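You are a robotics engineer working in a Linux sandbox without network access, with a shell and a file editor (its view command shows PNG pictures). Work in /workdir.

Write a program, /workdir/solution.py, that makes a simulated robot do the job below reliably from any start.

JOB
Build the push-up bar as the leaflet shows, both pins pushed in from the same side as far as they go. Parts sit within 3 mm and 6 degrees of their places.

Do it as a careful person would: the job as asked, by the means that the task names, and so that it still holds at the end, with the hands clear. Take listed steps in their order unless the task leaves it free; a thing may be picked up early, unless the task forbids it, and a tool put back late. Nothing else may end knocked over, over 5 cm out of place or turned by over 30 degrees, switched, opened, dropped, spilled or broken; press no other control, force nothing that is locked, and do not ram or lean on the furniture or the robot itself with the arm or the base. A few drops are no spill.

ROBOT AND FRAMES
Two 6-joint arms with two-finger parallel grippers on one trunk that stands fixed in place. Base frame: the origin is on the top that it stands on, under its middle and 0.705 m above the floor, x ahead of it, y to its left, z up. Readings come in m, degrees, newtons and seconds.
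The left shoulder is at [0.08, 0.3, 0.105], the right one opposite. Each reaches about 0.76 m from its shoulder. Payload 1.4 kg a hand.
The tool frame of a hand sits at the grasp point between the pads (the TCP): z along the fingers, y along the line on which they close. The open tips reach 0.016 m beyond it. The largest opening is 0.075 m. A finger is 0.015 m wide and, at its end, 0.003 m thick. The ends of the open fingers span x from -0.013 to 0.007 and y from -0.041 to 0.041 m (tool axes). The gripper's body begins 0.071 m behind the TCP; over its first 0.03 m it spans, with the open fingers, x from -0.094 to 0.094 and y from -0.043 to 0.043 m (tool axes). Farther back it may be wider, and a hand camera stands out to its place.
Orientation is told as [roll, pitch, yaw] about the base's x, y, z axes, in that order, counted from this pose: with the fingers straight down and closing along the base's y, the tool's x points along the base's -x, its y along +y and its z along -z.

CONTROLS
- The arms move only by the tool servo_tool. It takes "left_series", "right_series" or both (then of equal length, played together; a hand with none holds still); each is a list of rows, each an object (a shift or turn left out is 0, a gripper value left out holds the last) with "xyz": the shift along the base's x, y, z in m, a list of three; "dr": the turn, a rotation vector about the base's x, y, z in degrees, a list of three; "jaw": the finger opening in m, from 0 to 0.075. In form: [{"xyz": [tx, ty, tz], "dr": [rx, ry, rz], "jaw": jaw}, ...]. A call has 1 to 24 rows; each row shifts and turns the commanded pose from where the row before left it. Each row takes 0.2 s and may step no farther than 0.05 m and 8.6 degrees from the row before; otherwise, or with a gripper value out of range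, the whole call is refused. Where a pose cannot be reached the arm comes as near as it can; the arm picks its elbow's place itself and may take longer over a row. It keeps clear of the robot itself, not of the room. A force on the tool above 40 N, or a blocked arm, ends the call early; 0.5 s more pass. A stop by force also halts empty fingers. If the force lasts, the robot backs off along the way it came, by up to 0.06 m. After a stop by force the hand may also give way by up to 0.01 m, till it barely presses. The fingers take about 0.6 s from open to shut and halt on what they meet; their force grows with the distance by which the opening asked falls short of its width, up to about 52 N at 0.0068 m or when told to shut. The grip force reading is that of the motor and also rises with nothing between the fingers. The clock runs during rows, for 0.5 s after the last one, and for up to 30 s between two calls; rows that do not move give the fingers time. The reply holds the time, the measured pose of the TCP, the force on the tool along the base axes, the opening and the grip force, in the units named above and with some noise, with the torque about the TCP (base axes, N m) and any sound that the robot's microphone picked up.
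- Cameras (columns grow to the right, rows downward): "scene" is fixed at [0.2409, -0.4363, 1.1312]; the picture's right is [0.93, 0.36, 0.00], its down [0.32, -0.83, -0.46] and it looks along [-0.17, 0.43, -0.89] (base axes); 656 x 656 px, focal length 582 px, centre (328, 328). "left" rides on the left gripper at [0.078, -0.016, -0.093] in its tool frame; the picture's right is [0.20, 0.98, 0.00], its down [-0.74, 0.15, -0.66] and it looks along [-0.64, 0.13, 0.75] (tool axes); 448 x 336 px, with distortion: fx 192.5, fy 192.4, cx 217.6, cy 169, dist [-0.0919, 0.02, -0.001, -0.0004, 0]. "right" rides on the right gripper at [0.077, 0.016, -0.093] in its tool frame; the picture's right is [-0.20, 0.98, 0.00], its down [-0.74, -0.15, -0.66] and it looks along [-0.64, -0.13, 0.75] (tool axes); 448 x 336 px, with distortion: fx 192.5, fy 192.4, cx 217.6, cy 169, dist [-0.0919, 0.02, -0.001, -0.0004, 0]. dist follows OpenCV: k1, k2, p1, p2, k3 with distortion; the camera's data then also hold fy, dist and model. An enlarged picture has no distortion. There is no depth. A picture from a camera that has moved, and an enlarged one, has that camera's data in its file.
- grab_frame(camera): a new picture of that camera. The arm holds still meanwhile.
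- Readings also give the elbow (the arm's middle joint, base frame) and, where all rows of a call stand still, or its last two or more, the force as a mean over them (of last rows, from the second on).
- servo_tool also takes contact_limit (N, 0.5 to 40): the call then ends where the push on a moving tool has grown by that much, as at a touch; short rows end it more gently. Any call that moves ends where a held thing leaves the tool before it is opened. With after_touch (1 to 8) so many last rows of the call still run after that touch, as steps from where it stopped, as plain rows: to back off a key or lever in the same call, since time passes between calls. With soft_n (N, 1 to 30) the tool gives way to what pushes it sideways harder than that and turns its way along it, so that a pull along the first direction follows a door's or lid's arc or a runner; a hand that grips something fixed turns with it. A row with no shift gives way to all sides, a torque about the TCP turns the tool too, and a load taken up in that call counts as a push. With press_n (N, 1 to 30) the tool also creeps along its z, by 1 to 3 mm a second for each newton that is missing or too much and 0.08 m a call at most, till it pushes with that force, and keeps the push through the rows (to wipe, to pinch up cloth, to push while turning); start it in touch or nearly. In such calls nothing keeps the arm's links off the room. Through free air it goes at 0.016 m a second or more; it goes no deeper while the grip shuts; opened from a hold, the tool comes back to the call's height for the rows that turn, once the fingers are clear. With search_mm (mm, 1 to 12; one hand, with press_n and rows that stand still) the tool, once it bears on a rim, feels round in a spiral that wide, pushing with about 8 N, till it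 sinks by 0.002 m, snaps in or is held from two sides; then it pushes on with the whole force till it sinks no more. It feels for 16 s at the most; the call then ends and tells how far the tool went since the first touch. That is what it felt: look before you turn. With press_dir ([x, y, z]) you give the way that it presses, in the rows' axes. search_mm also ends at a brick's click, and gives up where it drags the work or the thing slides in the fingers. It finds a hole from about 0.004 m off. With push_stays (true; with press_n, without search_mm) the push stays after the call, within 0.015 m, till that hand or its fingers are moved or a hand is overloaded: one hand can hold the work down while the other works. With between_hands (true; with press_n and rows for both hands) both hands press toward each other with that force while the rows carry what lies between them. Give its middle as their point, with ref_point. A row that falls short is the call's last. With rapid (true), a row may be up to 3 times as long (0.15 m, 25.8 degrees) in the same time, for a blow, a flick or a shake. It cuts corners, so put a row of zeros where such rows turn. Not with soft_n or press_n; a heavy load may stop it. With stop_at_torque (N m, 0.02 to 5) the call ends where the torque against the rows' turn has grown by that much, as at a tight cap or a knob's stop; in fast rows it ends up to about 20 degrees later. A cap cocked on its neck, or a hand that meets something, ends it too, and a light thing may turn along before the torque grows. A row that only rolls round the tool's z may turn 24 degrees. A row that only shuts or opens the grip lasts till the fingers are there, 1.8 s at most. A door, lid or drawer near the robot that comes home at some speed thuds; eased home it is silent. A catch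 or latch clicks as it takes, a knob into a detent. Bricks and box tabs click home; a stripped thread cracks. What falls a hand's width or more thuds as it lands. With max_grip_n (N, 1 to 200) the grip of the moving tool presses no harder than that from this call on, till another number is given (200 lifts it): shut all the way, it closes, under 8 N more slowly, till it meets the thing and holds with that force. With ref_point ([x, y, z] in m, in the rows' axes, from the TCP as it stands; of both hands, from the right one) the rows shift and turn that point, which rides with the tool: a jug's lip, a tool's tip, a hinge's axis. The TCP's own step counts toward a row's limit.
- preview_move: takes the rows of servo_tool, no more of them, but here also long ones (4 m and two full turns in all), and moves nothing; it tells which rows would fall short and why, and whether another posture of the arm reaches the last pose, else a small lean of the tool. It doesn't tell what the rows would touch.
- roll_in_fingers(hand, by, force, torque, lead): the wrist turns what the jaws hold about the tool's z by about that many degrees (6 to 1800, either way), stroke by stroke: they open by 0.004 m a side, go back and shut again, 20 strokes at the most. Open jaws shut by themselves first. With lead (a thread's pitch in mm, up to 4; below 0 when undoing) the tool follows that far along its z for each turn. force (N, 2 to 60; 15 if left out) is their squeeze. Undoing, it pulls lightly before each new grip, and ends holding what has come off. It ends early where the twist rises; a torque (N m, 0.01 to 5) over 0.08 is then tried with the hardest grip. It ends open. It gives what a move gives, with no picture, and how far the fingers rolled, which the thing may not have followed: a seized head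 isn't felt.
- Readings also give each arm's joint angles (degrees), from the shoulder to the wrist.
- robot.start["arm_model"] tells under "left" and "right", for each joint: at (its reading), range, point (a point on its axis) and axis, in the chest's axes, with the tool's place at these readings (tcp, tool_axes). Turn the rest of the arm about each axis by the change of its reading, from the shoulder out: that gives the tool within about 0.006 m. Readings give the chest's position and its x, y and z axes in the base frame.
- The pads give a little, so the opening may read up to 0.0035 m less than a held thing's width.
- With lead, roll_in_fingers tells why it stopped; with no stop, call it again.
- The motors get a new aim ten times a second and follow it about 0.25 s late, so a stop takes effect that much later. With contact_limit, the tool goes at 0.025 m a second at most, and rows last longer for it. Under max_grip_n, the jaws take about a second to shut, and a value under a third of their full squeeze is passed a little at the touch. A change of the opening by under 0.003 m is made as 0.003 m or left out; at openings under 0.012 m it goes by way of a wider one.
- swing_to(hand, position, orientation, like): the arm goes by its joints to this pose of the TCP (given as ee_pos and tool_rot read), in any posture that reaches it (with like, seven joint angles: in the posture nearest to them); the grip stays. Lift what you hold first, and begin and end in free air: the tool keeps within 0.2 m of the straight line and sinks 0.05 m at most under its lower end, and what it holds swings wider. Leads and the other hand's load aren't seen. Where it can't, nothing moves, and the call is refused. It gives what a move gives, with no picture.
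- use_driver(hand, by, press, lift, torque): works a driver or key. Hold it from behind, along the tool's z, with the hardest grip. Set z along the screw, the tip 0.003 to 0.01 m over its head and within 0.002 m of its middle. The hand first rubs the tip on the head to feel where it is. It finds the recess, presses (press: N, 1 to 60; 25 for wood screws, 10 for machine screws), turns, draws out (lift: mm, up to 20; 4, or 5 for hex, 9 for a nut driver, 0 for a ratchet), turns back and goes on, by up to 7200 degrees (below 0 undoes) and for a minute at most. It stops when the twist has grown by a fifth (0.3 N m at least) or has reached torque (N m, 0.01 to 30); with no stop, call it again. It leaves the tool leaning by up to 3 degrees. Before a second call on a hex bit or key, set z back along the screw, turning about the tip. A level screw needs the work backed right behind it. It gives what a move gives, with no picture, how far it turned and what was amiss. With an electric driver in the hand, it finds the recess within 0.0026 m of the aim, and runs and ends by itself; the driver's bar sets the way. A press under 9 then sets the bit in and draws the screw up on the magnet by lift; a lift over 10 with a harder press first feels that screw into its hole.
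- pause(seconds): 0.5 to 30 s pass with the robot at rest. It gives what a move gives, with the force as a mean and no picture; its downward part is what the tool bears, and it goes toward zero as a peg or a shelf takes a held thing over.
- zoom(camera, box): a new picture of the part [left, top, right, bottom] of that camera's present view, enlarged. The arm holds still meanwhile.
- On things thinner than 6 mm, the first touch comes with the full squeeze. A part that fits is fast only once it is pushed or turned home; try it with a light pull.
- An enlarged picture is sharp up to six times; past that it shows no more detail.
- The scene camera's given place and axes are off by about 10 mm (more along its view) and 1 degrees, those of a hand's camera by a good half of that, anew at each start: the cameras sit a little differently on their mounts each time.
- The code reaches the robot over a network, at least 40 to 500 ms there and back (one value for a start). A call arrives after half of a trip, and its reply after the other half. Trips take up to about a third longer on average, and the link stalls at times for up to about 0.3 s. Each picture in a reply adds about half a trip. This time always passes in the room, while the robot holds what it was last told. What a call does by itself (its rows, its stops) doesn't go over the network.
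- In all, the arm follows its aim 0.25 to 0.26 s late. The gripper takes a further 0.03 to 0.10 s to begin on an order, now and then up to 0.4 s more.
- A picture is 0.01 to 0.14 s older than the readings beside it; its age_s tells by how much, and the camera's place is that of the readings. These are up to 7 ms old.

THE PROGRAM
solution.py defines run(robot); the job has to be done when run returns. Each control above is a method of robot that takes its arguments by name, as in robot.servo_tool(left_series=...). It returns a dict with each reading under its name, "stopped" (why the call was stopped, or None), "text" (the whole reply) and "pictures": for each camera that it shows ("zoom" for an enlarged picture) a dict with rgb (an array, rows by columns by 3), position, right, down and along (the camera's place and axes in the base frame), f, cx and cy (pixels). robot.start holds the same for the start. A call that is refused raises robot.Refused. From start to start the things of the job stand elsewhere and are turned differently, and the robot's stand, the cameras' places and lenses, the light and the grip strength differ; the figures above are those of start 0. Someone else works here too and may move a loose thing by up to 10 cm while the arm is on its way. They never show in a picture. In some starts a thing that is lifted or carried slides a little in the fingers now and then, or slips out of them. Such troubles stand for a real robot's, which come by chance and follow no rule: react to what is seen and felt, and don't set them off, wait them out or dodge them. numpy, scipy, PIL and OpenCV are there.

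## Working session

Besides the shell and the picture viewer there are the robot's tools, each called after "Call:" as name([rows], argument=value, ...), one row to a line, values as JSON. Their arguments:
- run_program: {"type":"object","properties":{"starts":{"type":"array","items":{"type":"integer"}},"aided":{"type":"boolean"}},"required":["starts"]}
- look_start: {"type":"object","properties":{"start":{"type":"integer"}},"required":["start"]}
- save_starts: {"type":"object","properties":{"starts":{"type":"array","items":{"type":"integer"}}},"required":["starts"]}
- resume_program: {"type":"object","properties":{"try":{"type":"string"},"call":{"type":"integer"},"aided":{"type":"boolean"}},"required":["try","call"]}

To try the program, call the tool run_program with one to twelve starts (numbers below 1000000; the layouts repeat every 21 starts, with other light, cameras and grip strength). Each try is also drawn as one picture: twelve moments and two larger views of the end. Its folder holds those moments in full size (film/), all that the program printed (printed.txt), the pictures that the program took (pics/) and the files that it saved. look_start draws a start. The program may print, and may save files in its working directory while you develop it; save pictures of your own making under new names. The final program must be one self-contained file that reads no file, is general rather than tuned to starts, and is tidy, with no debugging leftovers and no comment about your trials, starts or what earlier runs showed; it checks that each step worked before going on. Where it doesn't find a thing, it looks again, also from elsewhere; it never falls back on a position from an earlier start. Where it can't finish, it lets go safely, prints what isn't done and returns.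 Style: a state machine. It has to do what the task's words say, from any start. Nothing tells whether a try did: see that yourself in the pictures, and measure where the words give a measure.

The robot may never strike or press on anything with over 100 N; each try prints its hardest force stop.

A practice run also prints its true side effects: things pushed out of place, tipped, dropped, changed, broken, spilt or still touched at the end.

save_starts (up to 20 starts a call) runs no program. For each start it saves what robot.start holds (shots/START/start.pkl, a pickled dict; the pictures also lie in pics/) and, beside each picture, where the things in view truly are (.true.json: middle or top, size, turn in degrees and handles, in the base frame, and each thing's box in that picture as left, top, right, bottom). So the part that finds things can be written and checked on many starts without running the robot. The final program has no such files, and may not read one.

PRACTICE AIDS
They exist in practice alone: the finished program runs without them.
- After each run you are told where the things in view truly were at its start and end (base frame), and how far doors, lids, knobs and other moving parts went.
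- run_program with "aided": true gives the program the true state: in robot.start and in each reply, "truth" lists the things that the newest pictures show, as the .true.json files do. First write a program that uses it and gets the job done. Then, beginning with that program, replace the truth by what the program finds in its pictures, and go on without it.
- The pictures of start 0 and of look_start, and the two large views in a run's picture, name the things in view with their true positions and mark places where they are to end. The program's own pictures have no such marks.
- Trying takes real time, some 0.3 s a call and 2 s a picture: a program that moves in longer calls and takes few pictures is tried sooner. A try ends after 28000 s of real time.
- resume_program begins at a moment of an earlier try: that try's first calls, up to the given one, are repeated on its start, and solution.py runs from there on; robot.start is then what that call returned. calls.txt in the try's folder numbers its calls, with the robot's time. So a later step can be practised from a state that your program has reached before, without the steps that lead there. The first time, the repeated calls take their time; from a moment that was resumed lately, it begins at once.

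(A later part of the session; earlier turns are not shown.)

```bash
cd /workdir; cat src/arm.py src/plan.py
```

```text
# -------------------------------------------------------------------- arms

class Drift:
    """Learns how the true tool pose departs from the read one. A Kalman filter holds offsets of
    the joints, of the foot and of the tool, and a rest that fades as the posture changes."""

    def __init__(self, hand):
        self.hand, self.q, self.mean = hand, None, np.zeros(24)
        self.rest = spread(2.0, 0.45)
        sizes = [np.radians([1.3, 1.6, 1.6, 2.6, 2.6, 2.6]) ** 2, np.diag(spread(4, 0.6)),
                 np.diag(spread(3.5, 0.6)), np.diag(self.rest)]
        self.covariance = self.at_first = np.diag(np.concatenate(sizes))

    def basis(self, q):
        foot, upper, fore, wrist, tool = links(self.hand, q)
        pivot = apply(tool, -WRIST_TO_TCP)
        axes = [EZ, upper[:3, 1], fore[:3, 1], wrist[:3, 1], wrist[:3, 0], tool[:3, 2], EX, EY, EZ]
        points = [link[:3, 3] for link in (foot, upper, fore, wrist)] + [pivot] * 2 + [foot[:3, 3]] * 3
        back = tool[:3, :3].T
        turns = np.vstack([back @ np.cross(axes, tool[:3, 3] - points).T, back @ np.transpose(axes)])
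        return np.hstack([turns, np.vstack([back, np.zeros((3, 3))]), np.eye(6), np.eye(6)]
                         )[:, [*range(6), 9, 10, 11, 6, 7, 8, *range(12, 24)]]

    def state_at(self, q):
        keep = np.ones(24)
        if self.q is not None:
            keep[18:] = math.exp(-np.sum((q - self.q) ** 2) / 45 ** 2)
        covariance = self.covariance * np.outer(keep, keep)
        covariance[18:, 18:] += (1 - keep[-1] ** 2) * self.rest + spread(0.6, 0.15)
        return self.mean * keep, covariance

    def error(self, q):
        return self.basis(q) @ self.state_at(q)[0]

    def doubt(self, q):
        basis = self.basis(q)
        return basis @ self.state_at(q)[1] @ basis.T

    def unsettle(self):
        """Trusts what has been learnt less."""
        self.covariance = 0.8 * self.covariance + 0.2 * self.at_first

    def learn(self, q, error, doubt):
        """Takes in the error and its covariance as a fit has left them."""
        (mean, covariance), basis = self.state_at(q), self.basis(q)
        before = basis @ covariance @ basis.T
        gain = covariance @ basis.T @ np.linalg.inv(before)
        self.q, self.mean = q, mean + gain @ (error - basis @ mean)
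        self.covariance = covariance - gain @ (before - doubt) @ gain.T


class Arm:
    """One arm with its hand and camera. Its joints stick until the command leads them by a
    friction band, so every move adds that lead, joint by joint, in the direction of travel."""

    def __init__(self, robot, hand):
        self.robot, self.hand, self.drift = robot, hand, Drift(hand)
        self.lens = robot.start["pictures"][hand]
        self.command = read_tool(robot.start, hand)
        self.mount = inv(self.command) @ camera_pose(self.lens)
        self.tool = Body("tool", palm_shape())
        box = Shape(margin=0.005).solid(corners((-0.014, 0.014), (-0.014, 0.014), (-0.028, 0)))
        self.camera = Body(hand, box, self.mount, self.tool)
        self.hold = Body("hold", parent=self.tool)
        self.fingers = [Body("finger", finger_shape(side), parent=self.tool) for side in (-1, 1)]
        self.links = [Body("link", shape) for shape in link_shapes()]
        self.bodies = [self.tool, self.camera, *self.fingers, *self.links]
        self.lead = np.array([[-0.45, -1.6, -1.2, -1.0, -0.95, -0.8], [0.45, 1.3, 0.6, 1.0, 0.95, 0.8]])
        self.shut = self.jolted = False
        self.failures = []      # tool poses at which a step has come to nothing
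        self.note(robot.start)

    def note(self, reply):
        self.reply, self.width = reply, reply[self.hand + "_grip_width"]
        for side, finger in zip((-1, 1), self.fingers):
            finger.local = pose([0, side * self.width / 2, 0])
        self.stands_at(read_tool(reply, self.hand))

    def stands_at(self, read):
        self.read, self.q = read, inverse(self.hand, read)
        self.tool.local = nudged(read, self.drift.error(self.q))
        for body, where in zip(self.links, links(self.hand, self.q)):
            body.local = where

    def ghost(self, q):
        """The arm's bodies as they would stand at other joint angles."""
        return [Body("link", body.shape, where) for body, where in zip([*self.links, self.tool], links(self.hand, q))]

    def fingertips(self):
        return np.vstack([finger.cloud()[:24] for finger in self.fingers])

    def learn(self, doubt):
        """Keeps what a fit has found out about the tool's true pose."""
        self.drift.learn(self.q, twist_to(self.read, self.tool.local), doubt)

    def joints_for(self, goal, rounds=3):
        """The joint readings at which the tool truly is at the goal, or None."""
        q = inverse(self.hand, goal)
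        for _ in range(rounds):
            if q is not None:
                q = inverse(self.hand, goal @ inv(nudged(np.eye(4), self.drift.error(q))))
        return q

    def lag(self):
        commanded = inverse(self.hand, self.command)
        return np.zeros(6) if commanded is None else commanded - self.q

    def play(self, commands, jaw=None):
        """Sends commanded poses, one row each."""
        for first in range(0, len(commands), 24):
            poses = [self.command, *commands[first:first + 24]]
            rows = [{"xyz": (b[:3, 3] - a[:3, 3]).tolist(),
                     "dr": np.degrees(rotvec(b[:3, :3] @ a[:3, :3].T)).tolist()}
                    for a, b in zip(poses, poses[1:])]
            if jaw is not None:
                rows[0]["jaw"] = float(jaw)
            self.note(self.robot.servo_tool(**{self.hand + "_series": rows}))
            self.command = poses[-1]
            if self.reply["stopped"] or "out of reach" in self.reply["text"]:
                self.command, self.jolted = self.read.copy(), True
                raise Setback("the %s arm was stopped: %s" % (self.hand, self.reply["stopped"] or "out of reach"))

    def rebase(self):
        """After a stop the commanded pose is known only roughly; this sets it anew, if there is room."""
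        goal, reply = self.read, self.reply
        with contextlib.suppress(self.robot.Refused):
            if self.jolted:
                self.note(self.robot.swing_to(hand=self.hand, position=list(reply[self.hand + "_ee_pos"]),
                                              orientation=list(reply[self.hand + "_tool_rot"])))
                self.command, self.jolted = goal, False

    def send(self, joints):
        """Commands the given joint angles one after the other, then lets the arm come to rest."""
        commands, last = [], self.command
        for q in joints:
            goal = forward(self.hand, np.clip(q, JOINT_LOW + 0.3, JOINT_HIGH - 0.3))
            distance, angle = gap(last, goal)
            count = max(1, math.ceil(max(distance / 0.048, angle / 8.3)))
            commands += [between(last, goal, (k + 1) / count) for k in range(count)]
            last = goal
        self.play(commands + [last] * 2)

    def follow(self, path, free=True):
        """Takes the joints through the given angles. Free moves teach the friction bands."""
        start, at, lag = self.q, self.q, self.lag()
        moving = np.abs(np.array(path) - start).max(0) > [0.08, 0.1, 0.1, 0.15, 0.15, 0.25]
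        way, run, joints = np.zeros(6), np.zeros(6), []
        for q in path:
            new = np.where(moving & (np.abs(q - at) > 1e-3), np.sign(q - at), way)
            way, run = new, np.where(new == way, run, 0) + np.abs(q - at)
            held = np.clip(lag, *(self.lead.mean(0) + 0.6 * (self.lead - self.lead.mean(0))))
            wanted = np.where(way == 0, held, np.where(way > 0, self.lead[1], self.lead[0]))
            if not joints and np.abs(wanted - lag).max() > 0.6:
                joints.append(at + lag + 0.85 * (wanted - lag))
            lag, at = wanted, np.where(way != 0, q, at)
            joints.append(at + lag)
        self.send(joints)
        for i, lag in enumerate(self.lag()):
            if free and way[i]:
                side, gain = int(way[i] > 0), 0.7 if run[i] > 1.2 else 0.3
                surprise = gain * np.clip(lag - self.lead[side, i], -1, 1)
                self.lead[side, i] += surprise
                self.lead[1 - side, i] += 0.6 * surprise

    def swing(self, path):
        """Follows a path of joint angles at travelling speed, easing in and out."""
        path = np.array([self.q, *path])
        steps = np.diff(path, axis=0)
        marks = np.r_[0, np.cumsum(np.abs(steps / [4.5, 4.5, 5, 7, 7, 12]).max(1) + 1e-6)]
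        count = max(2, math.ceil(marks[-1]))
        shares = np.r_[0.3, np.arange(1, count), count - 0.45, count - 0.15, count] / count
        self.follow(np.array([np.interp(shares * marks[-1], marks, q) for q in path.T]).T, not self.jolted)
        self.rebase()

    def line(self, goal, speed=0.06, free=True, overrun=-0.5):
        """Straight move of the tool to a true pose, which may lie so many degrees beyond a joint's stop."""
        start = self.tool.pose
        distance, angle = gap(start, goal)
        count = max(1, math.ceil(max(distance / (0.2 * speed), angle / (60 * speed))))
        shares = [(k + 1) / count for k in range(count)]
        if distance > 0.008:
            shares.insert(-1, 1 - 0.3 / count)
        path = [self.joints_for(between(start, goal, share)) for share in shares]
        if any(q is None for q in path) or joint_margin(path[-1]) < -overrun:
            raise Setback("the %s arm cannot reach there" % self.hand)
        self.follow(path, free)

    def relax(self):
        """Takes the strain off the joints, so that the hand stays put when it lets go."""
        self.send([self.q + self.lead.mean(0)])

    def grip(self, opening):
        self.play([self.command], min(opening, 0.075))
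        self.shut = opening == 0

# ----------------------------------------------------------------- planning

LIFT = 0.038            # how far a part is lifted out of its holder
HOVER = 0.026           # how far a part stands off from the mouth of its seat
FAIR = 0.1              # the rating from which no better plan is sought
DETOUR = 0.25           # what laying a part down counts against a plan


def hand_probes():
    """Balls that cover a shut hand: place, radius, the room wanted round them, and their finger."""
    rows = []
    for side in (-1, 1):
        sections = finger_sections(side)
        for a, b in zip(sections, sections[1:]):
            for share, across in itertools.product((0, 0.34, 0.67), (0, 0.5)):
                ring = a + share * (b - a)
                for point in ring + across * (np.roll(ring, 1, 0) - ring):
                    rows.append([*point, 0, np.interp(point[2], [-0.05, 0, 0.01], [0.008, 0.003, 0.0015]), side])
    balls = [(corners(np.linspace(-0.082, 0, 5), np.linspace(-0.033, 0.033, 4), [-0.073]), 0.014),
             (corners([-0.044], [0], np.linspace(-0.11, -0.17, 3)), 0.032),
             (corners(np.linspace(0, 0.06, 4), [0], [-0.12]), 0.012),
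             (corners([0.086], [-0.016, 0.016], [-0.104]), 0.02)]
    return np.array(rows + [[*point, radius, 0.012, 0] for points, radius in balls for point in points])


HAND_PROBES = hand_probes()
FOREARM_PROBES = corners(np.linspace(0, FOREARM, 7), [0], [FOREARM_RISE])
WRIST_PROBES = np.array([[0, 0, -0.035], [0.06, 0, -WRIST_LINK]])


def stand_off(kind, grasp):
    """How far the hand stands back from a grasp, for its fingertips to be well clear of the part."""
    points = apply(inv(grasp.pose), kind.shape.edges[:, :3])
    return max(0.055, 0.034 - points[np.abs(points[:, 0]) < 0.025, 2].min(initial=0))


@dataclass(eq=False)
class Seat:
    """Where a part is to go. It travels down the body's z, the last stretch of that in the fit."""
    name: str
    kind: Kind
    body: Body
    depth: float = 0.0                              # the length of the fit
    span: float = 0.0                               # half the part's extent along x, where it enters
    snug: float = 0.0025                            # the gap that may be left
    marks: list = field(default_factory=list)       # the places of parts on which the seat depends
    lying: np.ndarray = field(default_factory=lambda: np.eye(4))     # the part's pose in the body
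    part: Thing = None

    def back(self, distance):
        """The part's pose that far short of home."""
        return self.body.pose @ pose(distance * EZ) @ self.lying

    def offset(self, part):
        """How far a part is short of home, its leading end to the side, and how it is turned."""
        home = self.back(0)
        where = nearest_twin(self.kind, part.pose, home)
        ends = corners((-self.span, self.span), [0], [-self.depth])
        misses = apply(inv(self.body.pose) @ where @ inv(self.lying), ends) - ends
        turned = gap(home, where)[1]
        if not self.span:
            turned = math.degrees(math.acos(min(1.0, home[:3, 2] @ where[:3, 2])))
        return misses[:, 2].max(), np.hypot(*misses[:, :2].T).max(), turned

    def is_entered_by(self, part):
        short, aside, turned = self.offset(part)
        return -0.004 < short < self.depth - 0.004 and aside < 0.008 and turned < 8

    def is_filled_by(self, part):
        short, aside, turned = self.offset(part)
        return -0.003 < short < self.snug + 0.001 and aside < 0.004 and turned < 5

    def take(self, part):
        part.parent, part.local, part.lies = self.body, self.lying, not self.depth


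class Planner:
    """Rates poses of one arm among some bodies and beside its mate: 1 is ample, below 0 impossible."""

    def __init__(self, arm, bodies, mate):
        self.arm, self.room, self.mate = arm, Solids(bodies), Solids(mate)

    def rate_joints(self, q, tool, width, load=(), wanted=1.0):
        foot, upper, fore, wrist, _ = links(self.arm.hand, q)
        probes = HAND_PROBES
        hand = apply(tool, probes[:, :3] + np.outer(probes[:, 5], EY) * width / 2)
        points = np.vstack([hand, apply(fore, FOREARM_PROBES), apply(wrist, WRIST_PROBES),
                            apply(tool, np.reshape(load, (-1, 3)))])
        radii = np.r_[probes[:, 3], np.full(9, 0.04), np.zeros(len(load))]
        needs = np.r_[probes[:, 4], np.full(9, 0.012), np.full(len(load), 0.004)].clip(0.004 * (wanted - 1))
        clear = np.minimum(self.room.distance(points), points[:, 2]) - radii
        own = apply(inv(upper), hand)
        own[:, 2] -= own[:, 2].clip(-SHOULDER_UP, UPPER_ARM)
        own_clear = min((np.linalg.norm(own, axis=1) - probes[:, 3]).min() - 0.05,
                        (self.mate.distance(points) - radii).min() - 0.012)
        return min(1.0, (clear / needs).min(), own_clear / max(0.02, wanted / 400), (joint_margin(q) - 2) / 8)

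    def rate(self, tools, width, floor=0.0):
        """The worst rating of some poses; gives up once it is no better than the floor."""
        worst = 1.0
        for tool in tools:
            if tool[2, 2] > 0.3 or joint_margin(inverse(self.arm.hand, tool)) < -4:
                return -1.0
            q = self.arm.joints_for(tool, 1)
            worst = min(worst, -1.0 if q is None else self.rate_joints(q, tool, width))
            if worst <= floor:
                break
        return worst

    def dislike(self, tool):
        """What counts against a tool pose: one finger under the other, and repeated failures near it."""
        gaps = (gap(tool, failure) for failure in self.arm.failures)
        failures = sum(math.exp(-(distance / 0.04) ** 2 - (angle / 25) ** 2) for distance, angle in gaps)
        return 0.25 * abs(tool[2, 1]) + min(1.0, 0.5 * max(0.0, failures - 1))

    def best_twin(self, kind, grasp, places):
        """The rating of a grasp at all these places of a part, and the twin that serves best."""
        best, back = (-1.0, None), pose(-stand_off(kind, grasp) * EZ)
        for twin in kind.twins:
            tools = [place @ twin @ grasp.pose for place in places]
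            dislike = self.dislike(tools[0])
            if 1 - dislike > best[0]:
                floor = max(best[0] + dislike, 0)
                rating = self.rate([*tools, tools[0] @ back], grasp.opening, floor)
                if rating > floor:
                    rating = min(rating, self.rate(tools[:1], grasp.width) + 0.5)
                if rating > 0.15 and rating - dislike > best[0]:
                    best = (rating - dislike, twin)
        return best

    def pick(self, kind, where, grasp):
        return self.best_twin(kind, grasp, [where, shifted(where, LIFT * EZ)])

    def put(self, seat, grasp):
        return self.best_twin(seat.kind, grasp, [seat.back(0), seat.back(seat.depth + HOVER)])

    def takes(self, part):
        grasps = part.kind.grasps + ([] if part.parent else part.kind.makeshifts)
        return [Plan(rating - grasp.cost, self, grasp, twin) for grasp in grasps
                for rating, twin in [self.pick(part.kind, part.pose, grasp)] if twin is not None]

    def gives(self, seat):
        return [Plan(rating - grasp.cost, self, grasp, twin) for grasp in seat.kind.grasps
                for rating, twin in [self.put(seat, grasp)] if twin is not None]

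    def route(self, goal, width, load=()):
        """Joint angles that lead to the goal, arching over whatever is in the way."""
        start, shares, best = self.arm.q, np.linspace(0, 1, 17)[1:], (-9.0, None)
        for lift, lead in itertools.product((0, 8, 16, 26, 38), (0.0, 0.12)):
            eased = np.clip((shares - lead) / (1 - 2 * lead), 0, 1)
            arch = np.minimum(1, np.minimum(shares, 1 - shares) / 0.25)
            path = start + np.outer(eased, goal - start) + np.outer(arch, [0, -lift, -0.2 * lift, 0, 0, 0])
            path = np.clip(path, JOINT_LOW + 2, JOINT_HIGH - 2)
            rating = min(self.rate_joints(q, nudged(forward(self.arm.hand, q), self.arm.drift.error(q)),
                                          width, load, 1 + 5 * height)
                         + max(0, (10 - joint_margin(q)) / 8)
                         for q, height in zip(path[:-1], arch))
            best = max(best, (rating - lift / 200, path), key=lambda item: item[0])
            if rating > 0.95:
                break
        if best[0] < min(0, self.rate_joints(start, self.arm.tool.pose, width, load)) - 0.2:
            raise Setback("no clear way for the %s arm" % self.arm.hand)
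        return best[1]

    def viewpoints(self, point, cost):
        """Yields joint angles at which the hand's camera has a point in view and the arm has
        ample room, in the order of the cost, which is asked of the camera and the joint angles.
        Those that cost 3 or more are of no use."""
        arm, chance, views = self.arm, np.random.default_rng(0), []
        across, down, depth = chance.uniform([-0.7, -0.6, 0.17], [0.7, 0.4, 0.42], (30000, 3)).T
        seen = apply(arm.camera.pose, np.c_[across * depth, down * depth, depth])
        hand, margins = Solids([arm.tool, *arm.fingers]), 0.12 * np.vstack([np.eye(3), -np.eye(3)])
        hidden = np.any([hand.hide(arm.camera, seen + np.outer(depth, shift)) for shift in margins], axis=0)
        seen = apply(inv(arm.tool.pose), seen[~hidden])
        turns = chance.uniform([0, 0, 0], [360, 85, 360], (len(seen), 3))
        for frame, offset in zip(Rotation.from_euler("zyz", turns, degrees=True).as_matrix() @ TOOL_DOWN, seen):
            tool = pose(point - frame @ offset, frame)
            q = inverse(arm.hand, tool)
            if joint_margin(q) > 10:
                views.append((cost(Body("camera", local=tool @ arm.camera.local), q), q, tool))
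        for price, q, tool in sorted(views, key=lambda view: view[0]):
            if price < 3 and self.rate_joints(q, tool, arm.width, (), 10) > 0.95:
                yield q


@dataclass
class Plan:
    rating: float
    planner: Planner
    grasp: Grasp
    twin: np.ndarray        # of the part, as it is picked
    target: Seat = None


def best_first(plans):
    return sorted(filter(None, plans), key=lambda plan: -plan.rating)


def best_of(plans, rate, most=None):
    """The best of some plans once a further pose is rated too (None if none passes)."""
    best = None
    for plan in best_first(plans)[:most]:
        if best and plan.rating <= best.rating:
            break
        rating, twin = rate(plan.planner, plan.grasp)
        if twin is not None:
            best = best_first([best, replace(plan, rating=min(plan.rating, rating - plan.grasp.cost))])[0]
    return best


def plan_to(target, takes, most=None):
    """The best of the ways to take a part that also bring it to the target."""
    plan = best_of(takes, lambda planner, grasp: planner.put(target, grasp), most)
    return plan and replace(plan, target=target)


def plan_detour(places, takes, gives=None):
    """The best way to lay a part down, and so that it can be gripped anew in one of the given ways.
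    Each place is a list of spots; later places are tried only while no good way is known."""
    plans = []
    for spots in places if takes and gives != [] else []:
        for spot in spots:
            kind, most = spot.kind, 300 // len(spot.kind.twins) + 8
            again = gives and best_of(gives, lambda planner, grasp: planner.pick(kind, spot.back(0), grasp), most)
            plan = plan_to(spot, takes, most + 8) if again or not gives else None
            if plan:
                plans.append(replace(plan, rating=min(plan.rating, (again or plan).rating) - DETOUR))
        if any(plan.rating > FAIR - DETOUR for plan in plans):
            break
    return next(iter(best_first(plans)), None)
```

```bash
cd /workdir; cat src/kinds.py src/world.py src/find.py
```

```text
# ------------------------------------------------------------------- kinds

@dataclass
class Grasp:
    pose: np.ndarray        # of the tool, in the part's frame
    width: float
    cost: float
    spare: float = 0.02     # how much wider than that the fingers open

    @property
    def opening(self):
        return self.width + self.spare


@dataclass
class Kind:
    """What is known about a sort of thing before it is seen."""
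    name: str
    shape: Shape
    tint: tuple             # log red/green, log blue/green and log brightness, then their tolerances
    restings: list          # poses in which it can lie on a top, but for a turn about z
    twins: list = field(default_factory=lambda: [np.eye(4)])    # poses in which it looks the same
    grasps: list = field(default_factory=list)
    holders: list = field(default_factory=list)                 # its places in the tray
    makeshifts: list = field(default_factory=list)              # grasps for where it has fallen close to things
    layings: int = 1                                            # in how many of the restings it may be put down
    rolls: bool = False                                         # whether it is round about its x but for its ends


def spin(axis, degrees):
    return pose(rotation=turn(axis, degrees))


def nearest_twin(kind, where, like):
    """Of the poses that look the same as where, the one turned least from like."""
    return max((where @ twin for twin in kind.twins), key=lambda t: (t[:3, :3] * like[:3, :3]).sum())


def leaning_grasp(point, degrees, reach=0.0, frame=np.eye(4)):
    """A tool that closes along the frame's y on a point which lies reach beyond its TCP,
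    with the frame's -z that many degrees from the fingers toward the camera."""
    return frame @ pose(point, turn(EY, -degrees) @ TOOL_DOWN) @ pose([0, 0, -reach])


def upright_kind():
    def grasp(lean, height, width, cost, reach=0.006, aside=0.0, spare=0.02):
        point, frame = (math.copysign(aside, -lean), 0, height), spin(EZ, 90 * (width < 0.04))
        return Grasp(leaning_grasp(point, lean, reach, frame), width, cost + min(0.5, abs(lean - 27) / 90), spare)

    leans = range(-135, 136, 9)
    grasps = [grasp(lean, 0.07 if abs(lean) < 90 else 0.03, 0.05, 0.0, 0.0) for lean in leans]
    grasps += [grasp(lean, 0.05, 0.05, 0.1) for lean in leans]
    grasps += [grasp(lean, 0.06, 0.05, 0.12, aside=0.004) for lean in leans if 40 < abs(lean) < 80]
    grasps += [grasp(lean, 0.05, 0.03, 0.2, 0.0) for lean in leans[::2] if abs(lean) > 25]
    grasps += [grasp(lean, 0.06, 0.03, 0.22, aside=0.008) for lean in leans if 30 < abs(lean) < 80]
    makeshifts = [grasp(side * lean, height, width, 0.25 + 10 * aside, 0.008, aside, 0.01)
                  for side in (-1, 1) for lean in range(54, 127, 18) for height in (0.015, 0.04, 0.06, 0.085)
                  for width in (0.05, 0.03) for aside in (0.008, 0.014)]
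    restings = [pose([0, 0, 0.015], turn(EY, 90)), pose([0, 0, UPRIGHT_HALF], turn(EX, 90)),
                pose([0, 0, TENON]), pose([0, 0, UPRIGHT_TOP], turn(EX, 180))]
    return Kind("upright", upright_shape(), (0.19, -0.38, 0.35, 0.1, 0.15, 0.4), restings,
                [spin(EZ, 0), spin(EZ, 180)], grasps,
                [pose([x, 0.055, RACK_TOP + 0.0005]) for x in RACK_XS], makeshifts, 3)


def bar_kind():
    def grasps(xs, rolls, reach, cost, spare):
        return [Grasp(leaning_grasp((x, 0, 0), lean, reach, spin(EX, roll)), 2 * BAR_RADIUS,
                      cost + abs(lean) / 120 + abs(roll) / 400 + abs(x + 0.01) * 5, spare)
                for x in xs for roll in rolls for lean in range(-36, 37, 12)]

    restings = [pose([0, 0, BAR_RADIUS], turn(EX, roll)) for roll in (0, 45, 90, 135)]
    return Kind("grip bar", bar_shape(), (0.33, -0.26, -0.25, 0.1, 0.1, 0.35), restings,
                [spin(EZ, a) @ spin(EX, b) for a in (0, 180) for b in (0, 180)],
                grasps((-0.02, 0.02), range(-90, 90, 6), 0.007, 0.0, 0.02),
                [pose([0, -0.055, TRAY_FLOOR + BAR_RADIUS])],
                grasps((-0.075, -0.045, 0, 0.045, 0.075), range(-90, 90, 15), 0.011, 0.3, 0.008), rolls=True)


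def pin_kind():
    leans = [-110, -100, -90, -75, -60, -52, -45, 0, 45, 52, 60, 75, 83, 90, 97, 104, 111, 118]
    grasps = [Grasp(leaning_grasp((0, 0, 0.012), lean, 0.009), 2 * PIN_RADIUS, abs(lean) / 300) for lean in leans]
    makeshifts = [Grasp(leaning_grasp((0, 0, z), side * lean, 0.0125), width, 0.6, spare)
                  for z, width, spare in ((0.01, 2 * PIN_RADIUS, 0.008), (-0.014, 0.008, 0.01), (-0.04, 0.008, 0.01))
                  for side in (-1, 1) for lean in (50, 70, 90, 110, 130)]
    restings = [pose([0, 0, PIN_RADIUS], turn(EY, 85)), pose([0, 0, PIN_HEAD], turn(EY, 180))]
    return Kind("pin", pin_shape(), (0.95, -0.1, -0.5, 0.3, 0.25, 0.6), restings,
                [spin(EZ, a) for a in range(0, 360, 10)], grasps,
                [pose([x, 0.055, TRAY_FLOOR + PIN_SHAFT]) for x in PIN_HOLDER_XS], makeshifts)


def sole_kind():
    return Kind("sole", sole_shape(), (0.0, 0.02, -0.5, 0.14, 0.14, 0.45), [pose([0, 0, SOLE_HEIGHT])],
                [spin(EZ, 0), spin(EZ, 180)])


def tray_kind():
    return Kind("tray", tray_shape(), (-0.3, 0.25, -0.2, 0.2, 0.17, 0.5), [np.eye(4)])


class Thing(Body):
    def __init__(self, kind, local=None, parent=None):
        super().__init__(kind.name, kind.shape, local, parent)
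        self.kind = kind
        self.lies = False       # whether it lies loose on a flat top

    def can_roll(self):
        return self.kind.rolls and (self.lies or self.parent is None)



# -------------------------------------------------------------------- world

FLAT = spread((0.8, 0.8, 0.2), (0.05, 0.05, 0.3))
WOBBLY = spread(0.5, (1.0, 0.8, 0.8))
IN_PLACE = spread((2, 2, 1.5), 2)
LYING = spread((3, 3, 0.4), (0.5, 0.5, 3))      # in the base frame
LEANING = spread(4, 6)
ROLLING = spread(0, (5, 0, 0))
IN_FINGERS = spread((2.5, 1.5, 2.5), (1.2, 3.5, 1.2))
SLID = spread((6, 1.5, 6), (1.5, 12, 1.5))
STEADY = spread(0.5, 0.25)
SEEN, CLEARLY_SEEN = 0.55, 0.85     # shares of a thing's edges that a picture bears out
PIXELS_PER_M = 2400


def around(point, radius):
    return point + corners(*[(-radius, radius)] * 3)


class World:
    """The robot and the things as they are believed to stand, kept in line with pictures."""

    def __init__(self, robot):
        self.robot = robot
        self.arms = {hand: Arm(robot, hand) for hand in SIDE}
        self.lens = robot.start["pictures"]["scene"]
        self.eye = Body("scene", local=camera_pose(self.lens))
        self.stand = Body("stand", stand_shape())
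        self.sole, self.tray = Thing(sole_kind()), Thing(tray_kind())
        self.parts = [Thing(kind, holder, self.tray) for kind in (upright_kind(), bar_kind(), pin_kind())
                      for holder in kind.holders]
        self.sole.lies = self.tray.lies = True
        self.known = set(self.parts)

    def things(self):
        """The things whose places are known."""
        return [thing for thing in (self.sole, self.tray, *self.parts)
                if all(link in self.known for link in thing.chain() if isinstance(link, Thing))]

    def family(self, body):
        return [thing for thing in self.things() if body in thing.chain()]

    def machine(self):
        return [self.stand, *self.arms["left"].bodies, *self.arms["right"].bodies]

    def blockers(self):
        return self.machine() + self.things()

    def play(self, thing):
        """How far a thing that is not held may be from where it is believed to be."""
        axes = block_diag(*[thing.pose[:3, :3]] * 2)
        return (axes.T @ LYING @ axes if thing.lies else IN_PLACE) + thing.can_roll() * ROLLING

    def ground(self, points):
        """Heights of the flat tops under some points."""
        tops = Solids([self.stand, *(thing for thing in (self.sole, self.tray) if thing in self.known)])
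        return np.max([z * (tops.distance(level(points[:, :2], z - 0.001)) < 0)
                       for z in (TRAY_FLOOR, RACK_TOP, SOLE_HEIGHT)], axis=0)

    # ---- taking pictures

    def zoom(self, points, arm=None):
        """A picture of these points, by the arm's camera or else the scene camera."""
        camera, lens = (arm.camera, arm.lens) if arm else (self.eye, self.lens)
        size = np.array(lens["rgb"].shape[1::-1])
        rays = np.clip(project(camera, 1.0, 0.0, points)[0], -1.4, 1.4)
        rays *= 1 + lens.get("dist", [0.0])[0] * (rays ** 2).sum(1, keepdims=True).clip(0, 1.5)
        pixels = np.clip(rays * lens["f"] + [lens["cx"], lens["cy"]], 0, size)
        low, high = pixels.min(0), pixels.max(0)
        needed = 1.15 * ((high - low) / size).max() + 0.03
        fine_enough = lens["f"] / np.linalg.norm(points.mean(0) - camera.pose[:3, 3]) / PIXELS_PER_M
        span = np.floor(size * np.clip(max(needed, fine_enough), 0.17, 1))
        corner = np.floor(np.clip((low + high - span) / 2, 0, size - span))
        box = [int(v) for v in (*corner, *(corner + span))]
        return Picture(self.robot.zoom(camera=camera.name, box=box)["pictures"]["zoom"], camera)

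    def overview(self):
        return Picture(self.robot.grab_frame(camera="scene")["pictures"]["scene"], self.eye)

    def sees(self, pictures, *bodies):
        """Whether the pictures show the bodies where they are believed to be (None: not in view)."""
        blockers = self.blockers()
        shares, counts = np.array([support([picture], bodies, blockers) for picture in pictures]).T
        if counts.sum() <= 15:
            return None
        return bool(shares @ counts > SEEN * counts.sum() - 3 and (shares[counts > 60] > 0.35).all())

    # ---- fitting

    def look(self, arms, points, loose):
        """Takes pictures of the points and fits the hands, the sole, the tray and the loose bodies.
        Returns the hands and loose bodies that the pictures do not bear out."""
        pictures = [self.zoom(points, arm) for arm in arms]
        if Solids(self.machine()).hide(self.eye, points).mean() < 0.75:
            pictures.append(self.zoom(points))
        return self.refit(arms, pictures, loose)

    def refit(self, arms, pictures, loose):
        things, tools = self.things(), [arm.tool for arm in arms]
        free = {arm.tool: arm.drift.doubt(arm.q) for arm in arms}
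        free |= {thing: FLAT for thing in (self.sole, self.tray) if thing in things} | loose
        fixed = [body for body in (self.stand, *things)
                 if not any(arm.tool in body.chain() for arm in self.arms.values())]
        own = {body: self.family(body) or [body, self.sole] for body in free}
        before = {body: body.local for body in free}
        bodies = list(dict.fromkeys(itertools.chain(fixed, *(own[body] for body in loose))))
        for _ in range(2):
            doubts = Match(pictures, bodies, free, self.blockers(), (self.sole, self.tray)).doubts
            if not any(unroll(pictures, part, self.blockers()) for part in self.parts if part in loose):
                break
        verdicts = {body: self.sees(pictures, *own[body]) for body in free if body not in tools}
        verdicts |= {tool: self.sees([picture], *fixed) for tool, picture in zip(tools, pictures)}
        missing = [body for body in (*tools, *loose) if verdicts[body] is False]
        for body in free:
            if not verdicts[body] or any(other in loose for other in missing):
                body.local = before[body]
            elif body in tools:
                arms[tools.index(body)].learn(doubts[body])
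        return missing

    def aim_scene_camera(self):
        """Corrects the scene camera's place by the arms' base plates."""
        picture, machine, prior = self.overview(), self.machine(), self.eye.local
        Match([picture], [self.stand], {self.eye: spread((7, 7, 12), 0.9)}, machine)
        if support([picture], [self.stand], machine)[0] < SEEN:
            self.eye.local = prior

    def aim_hand_camera(self, arm, pictures):
        """Corrects a hand camera's place on its mount by the fingers."""
        hand = [arm.tool, *arm.fingers]
        Match(pictures, arm.fingers, {arm.camera: spread((3.5, 3.5, 7), 0.5)}, hand)
        if support(pictures, arm.fingers, hand)[0] < SEEN:
            arm.camera.local = arm.mount

    def level(self, pictures, loose):
        """Lays the sole and the tray flat, where they and the loose bodies suit the pictures best."""
        things = [thing for thing in (self.sole, self.tray) if thing in self.known]
        free = {thing: spread((10, 10, 0.05), (0.02, 0.02, 2)) for thing in things} | loose
        priors = {body: body.local for body in free}
        for thing in things:
            where = thing.pose
            heading = spin(EZ, math.degrees(math.atan2(where[1, 0], where[0, 0])))
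            priors[thing] = shifted(heading @ thing.kind.restings[0], where[:3, 3] * [1, 1, 0])
        fit(pictures, [self.stand, *self.things()], free, self.blockers(), (4, 4, 4, 3, 2, 2, 2), priors)

    # ---- finding

    def confirm(self, thing):
        """Whether a thing has a known place, and the scene camera shows nothing against it."""
        if thing not in self.things():
            return False
        was, pictures = thing.local, [self.zoom(thing.cloud())]
        Match(pictures, [thing], {thing: self.play(thing)}, self.blockers())
        rolled = unroll(pictures, thing, self.blockers())
        verdict = self.sees(pictures, thing)
        if not verdict or (gap(was, thing.local)[0] < 0.001 and not rolled):
            thing.local = was
        return verdict is not False

    def find(self, thing, picture, centre, radius, arm=None, hints=()):
        """Seeks a thing around a point of the picture, and makes sure of it in a closer picture,
        which is returned (None if it is not found). Hints are further poses to try."""
        was, parent, found = thing.pose, thing.parent, []
        for where, thing.lies in self.guesses(thing, picture, centre, radius, hints):
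            thing.place(nearest_twin(thing.kind, where, was))
            closer, family = self.zoom(thing.cloud(), arm), self.family(thing)
            if thing.lies and thing in self.parts:
                self.bed(thing, closer)
            else:
                Match([closer], family, {thing: self.play(thing) + spread(3, 0.4)}, self.blockers())
            if (self.sees([closer], *family) and colour_match(closer, thing, self.blockers()) > 0.2
                    and not self.doubles(thing)):
                found.append((support([closer], family, self.blockers())[0], thing.pose, thing.lies, closer))
                if found[-1][0] > CLEARLY_SEEN or thing not in self.parts:
                    break
        if not found:
            thing.place(was, parent)
            self.known.discard(thing)
            return None
        _, thing.local, thing.lies, closer = max(found, key=lambda item: item[0])
        return closer

    def guesses(self, thing, picture, centre, radius, hints):
        """The few poses of a thing that suit a picture best, each with whether it lies loose."""
        self.known.discard(thing)
        small = thing in self.parts
        places = propose(picture, thing, leanings(thing.kind) if radius < 0.1 else thing.kind.restings,
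                         centre, radius, self.ground if small else lambda _: 0.0, self.covers(thing))
        for where in places[:3]:
            middle = pose(apply(where, thing.shape.middle()))
            places.append(middle @ spin(EZ, 180) @ inv(middle) @ where)
        self.known.add(thing)
        family, ranked = self.family(thing), []
        for k, where in enumerate([*places, *hints]):
            thing.place(where)
            thing.lies = k < len(places) or not small
            doubt = 4 * self.play(thing)
            if thing.lies and small:
                self.rest(thing, picture.camera)
                doubt += spread(0, 3)
            fit([picture], family, {thing: doubt}, self.blockers(), (4, 3, 2, 2), spacing=3.0)
            share, count = support([picture], family, self.blockers())
            merit = share * count / (count + 5) + 0.3 * colour_match(picture, thing, self.blockers())
            if not self.doubles(thing):
                ranked.append((merit, thing.pose, thing.lies))
        return distinct(thing.kind, [guess[1:] for guess in sorted(ranked, key=lambda guess: -guess[0])], 4)

    def covers(self, thing):
        """The bodies whose pictures are not to be taken for a thing's."""
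        return self.machine() + [other for other in self.things() if other.kind is thing.kind and other is not thing]

    def doubles(self, thing):
        """Whether a thing has been put where another of its kind is."""
        return any(other is not thing and other.kind is thing.kind
                   and np.linalg.norm(other.cloud().mean(0) - thing.cloud().mean(0)) < 0.012 for other in self.things())

    def rest(self, part, camera):
        """Slides a loose part along a camera's line of sight until it lies on what is under it."""
        cloud, ray, edges = part.cloud(), (part.pose - camera.pose)[:3, 3], part.shape.edges
        skin = apply(part.pose, np.linspace(edges[:, :3], edges[:, 3:6], 3, endpoint=False).reshape(-1, 3))
        floor = np.min([self.ground(cloud + shift) for shift in level(rectangle(0.008, 0.008), 0)], axis=0)
        others, lift = Solids([self.stand, *set(self.things()) - {part}]), (floor - cloud[:, 2]).max()
        sunk = 0.0025
        while others.distance(skin + lift * ray / ray[2]).min() < -sunk:
            lift, sunk = lift + 0.001, 0.0005
        part.place(shifted(part.pose, lift * ray / ray[2]))

    def bed(self, part, picture):
        """Fits a loose part to a picture. It may lie flat or lean on something."""
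        blockers, best = self.blockers(), (-1.0, None)
        for doubt in (self.play(part) + spread(3, 0.4), LEANING):
            Match([picture], [part], {part: doubt}, blockers)
            unroll([picture], part, blockers)
            for _ in range(2):
                self.rest(part, picture.camera)
                fit([picture], [part], {part: self.play(part) + spread(0, 1)}, blockers, (3, 2))
            share = support([picture], [part], blockers)[0]
            if share > best[0] + 0.05:
                best = (share, part.pose)
            if share > CLEARLY_SEEN:
                break
        part.local = best[1]
        ups = [(resting @ twin)[2, :3] for resting in part.kind.restings for twin in part.kind.twins]
        part.lies = (ups @ part.pose[2, :3]).max() > math.cos(math.radians(3))

# ------------------------------------------------------------------ finding

def likeness(colours, kind):
    """How well colours suit a kind of thing, from 0 to 1."""
    red, green, blue = np.moveaxis(np.log(colours.astype(np.float32) + 4), -1, 0)
    tint = np.stack([red - green, blue - green, green - math.log(128)], -1)
    return np.exp(-0.5 * (((tint - kind.tint[:3]) / kind.tint[3:]) ** 2).sum(-1))


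def inner_points(thing):
    """Points within the first solid of a thing, where its colour shows."""
    hull = thing.shape.hulls[0]
    return np.random.default_rng(0).dirichlet(np.full(len(hull), 2.5 / len(hull)), 24) @ hull


def colour_match(picture, thing, blockers):
    points = apply(thing.pose, inner_points(thing))
    points = points[picture.shows(points, Solids([body for body in blockers if body is not thing]))]
    if not len(points):
        return 0.0
    u, v = np.round(picture.project(points)[0]).astype(int).T
    return float(likeness(picture.rgb[v, u], thing.kind).mean())


def fresh_places(picture, earlier, thing, covers, count=3):
    """Points near the table where a picture shows a thing's colour and an earlier one did not."""
    now, then = (cv2.GaussianBlur(np.log(each.rgb + np.float32(12)), (0, 0), 1.0) for each in (picture, earlier))
    change = np.abs(now - then - np.median(now - then, axis=(0, 1))).max(-1)
    like, liked = (likeness(each.rgb, thing.kind) ** 0.5 for each in (picture, earlier))
    fresh = np.clip(change / 0.12 - 0.7, 0, 1) * (like - 0.5 * liked).clip(0)
    marks = np.arange(-0.5, 0.8, 0.003)
    spots, size = corners(marks, marks, [0.025]), np.ptp(thing.shape.hulls[0], axis=0).max()
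    score = picture.reader(fresh[..., None], 1, covers)(picture.project(spots)[0]).reshape(len(marks), -1)
    score, places = cv2.GaussianBlur(score, (0, 0), size / 0.008).ravel(), []
    while len(places) < count and score.max() > 0.03:
        places.append(spots[score.argmax()])
        score[np.linalg.norm(spots - places[-1], axis=1) < size + 0.02] = 0
    return places


def propose(picture, thing, restings, centre, radius, ground, covers, count=6):
    """The likeliest poses of a thing with its middle within a radius of a point, best first.
    ground gives the height of the surface under points."""
    probe, middle = Body(thing.name, thing.shape), thing.shape.middle()
    size = np.linalg.norm(probe.cloud()[:, :2], axis=1).max().clip(0.05)
    pixel = np.linalg.norm(picture.camera.pose[:3, 3] - [*centre[:2], 0]) / picture.f
    shrink = max(1, round(max(radius / 90, size / 32) / pixel))
    edges, step = picture.field(shrink), 1.3 * shrink * pixel
    colours = cv2.resize(picture.rgb, edges.shape[1::-1], interpolation=cv2.INTER_AREA)
    read = picture.reader(np.dstack([edges, likeness(colours, thing.kind)]), shrink, covers)
    marks = np.arange(-radius, radius, step)
    spots = corners(marks, marks, [0])
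    spots = spots[np.hypot(*spots[:, :2].T) < radius] + [*centre[:2], 0]
    spots[:, 2] = ground(spots)

    def votes(at, points):
        return read(picture.project(at[:, None] + points)[0])

    patch = corners(*[np.linspace(-size / 3, size / 3, 4)] * 2, [0.015])
    spots = spots[votes(spots, patch)[..., 2].max(1) > 0.25]
    found, inside = [], inner_points(thing)
    yaws = np.arange(0, 360, math.degrees(1.5 * step / size)) if len(spots) else []
    for resting, yaw in itertools.product(restings, yaws):
        lying = spin(EZ, yaw) @ resting
        lying = shifted(lying, -apply(lying, middle) * [1, 1, 0])
        probe.local = shifted(lying, spots.mean(0))
        points, ways = picture.outline(probe, Solids([probe]), size / pixel / 6, whole=True)
        direction = doubled(picture.normals(probe, points, ways)[1])
        score = np.einsum("spc,pc->s", votes(spots, apply(lying, points))[..., :2], direction) / len(points)
        best = np.argsort(-score)[:len(spots) // 30 + 5]
        score = score[best] + 0.4 * votes(spots[best], apply(lying, inside))[..., 2].mean(1)
        found.append((score.max(), shifted(lying, spots[best[score.argmax()]])))
    ranked = [(where,) for _, where in sorted(found, key=lambda item: -item[0])]
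    return [where for where, in distinct(thing.kind, ranked, count)]


def unroll(pictures, part, blockers):
    """The long sides of a round part tell neither how it is rolled nor where it lies along them.
    Sweeps through both, for where its ends suit the pictures best. Returns whether that has moved it."""
    def merit():
        return agreement(evidence(pictures, [part], blockers).values())

    if not part.can_roll() or merit() > 0.85:
        return False
    was, best, others = part.local, (merit() + 0.03, part.local), Solids(set(blockers) - {part})
    shifts, guesses = np.outer(np.arange(-0.06, 0.06, 0.001), EX), []
    readers = [picture.reader(picture.field(3), 3, []) for picture in pictures]
    for roll in range(0, 180, 9):
        part.local, score = was @ spin(EX, roll), np.zeros(len(shifts))
        for picture, read in zip(pictures, readers):
            points, ways = picture.outline(part, Solids([part]), whole=True)
            ends = np.abs(points[:, 0]) > 0.7 * part.shape.edges[:, 0].max()
            moved = apply(part.pose, points[ends] + shifts[:, None])
            votes = read(picture.project(moved)[0]) * doubled(picture.normals(part, points, ways)[1])[ends]
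            score += ((votes.sum(-1) - 0.1) * picture.shows(moved, others)).sum(1)
        guesses.append((score.max(), part.local @ pose(shifts[score.argmax()])))
    for part.local, in distinct(part.kind, [guess[1:] for guess in sorted(guesses, key=lambda guess: -guess[0])], 3):
        fit(pictures, [part], {part: spread((3, 1, 1), (6, 1, 1))}, blockers, (4, 3, 2, 2))
        best = max(best, (merit(), part.local), key=lambda item: item[0])
    part.local = best[1]
    return part.local is not was


def leanings(kind):
    """A kind's resting poses, and those with one of its ends propped up."""
    hull, poses = np.vstack(kind.shape.hulls), list(kind.restings)
    for resting in kind.restings[:2]:
        axis = np.eye(3)[np.ptp(apply(resting, hull), axis=0)[:2].argmin()]
        for tilted in (spin(axis, degrees) @ resting for degrees in (-20, 20)):
            poses.append(shifted(tilted, -apply(tilted, hull)[:, 2].min() * EZ))
    return poses


def distinct(kind, guesses, count):
    """The first so many guesses, each led by a pose, that are not much like an earlier one."""
    chosen = []
    for guess in guesses:
        gaps = (gap(guess[0], nearest_twin(kind, other[0], guess[0])) for other in chosen)
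        if len(chosen) < count and all(distance > 0.01 or angle > 12 for distance, angle in gaps):
            chosen.append(guess)
    return chosen
```

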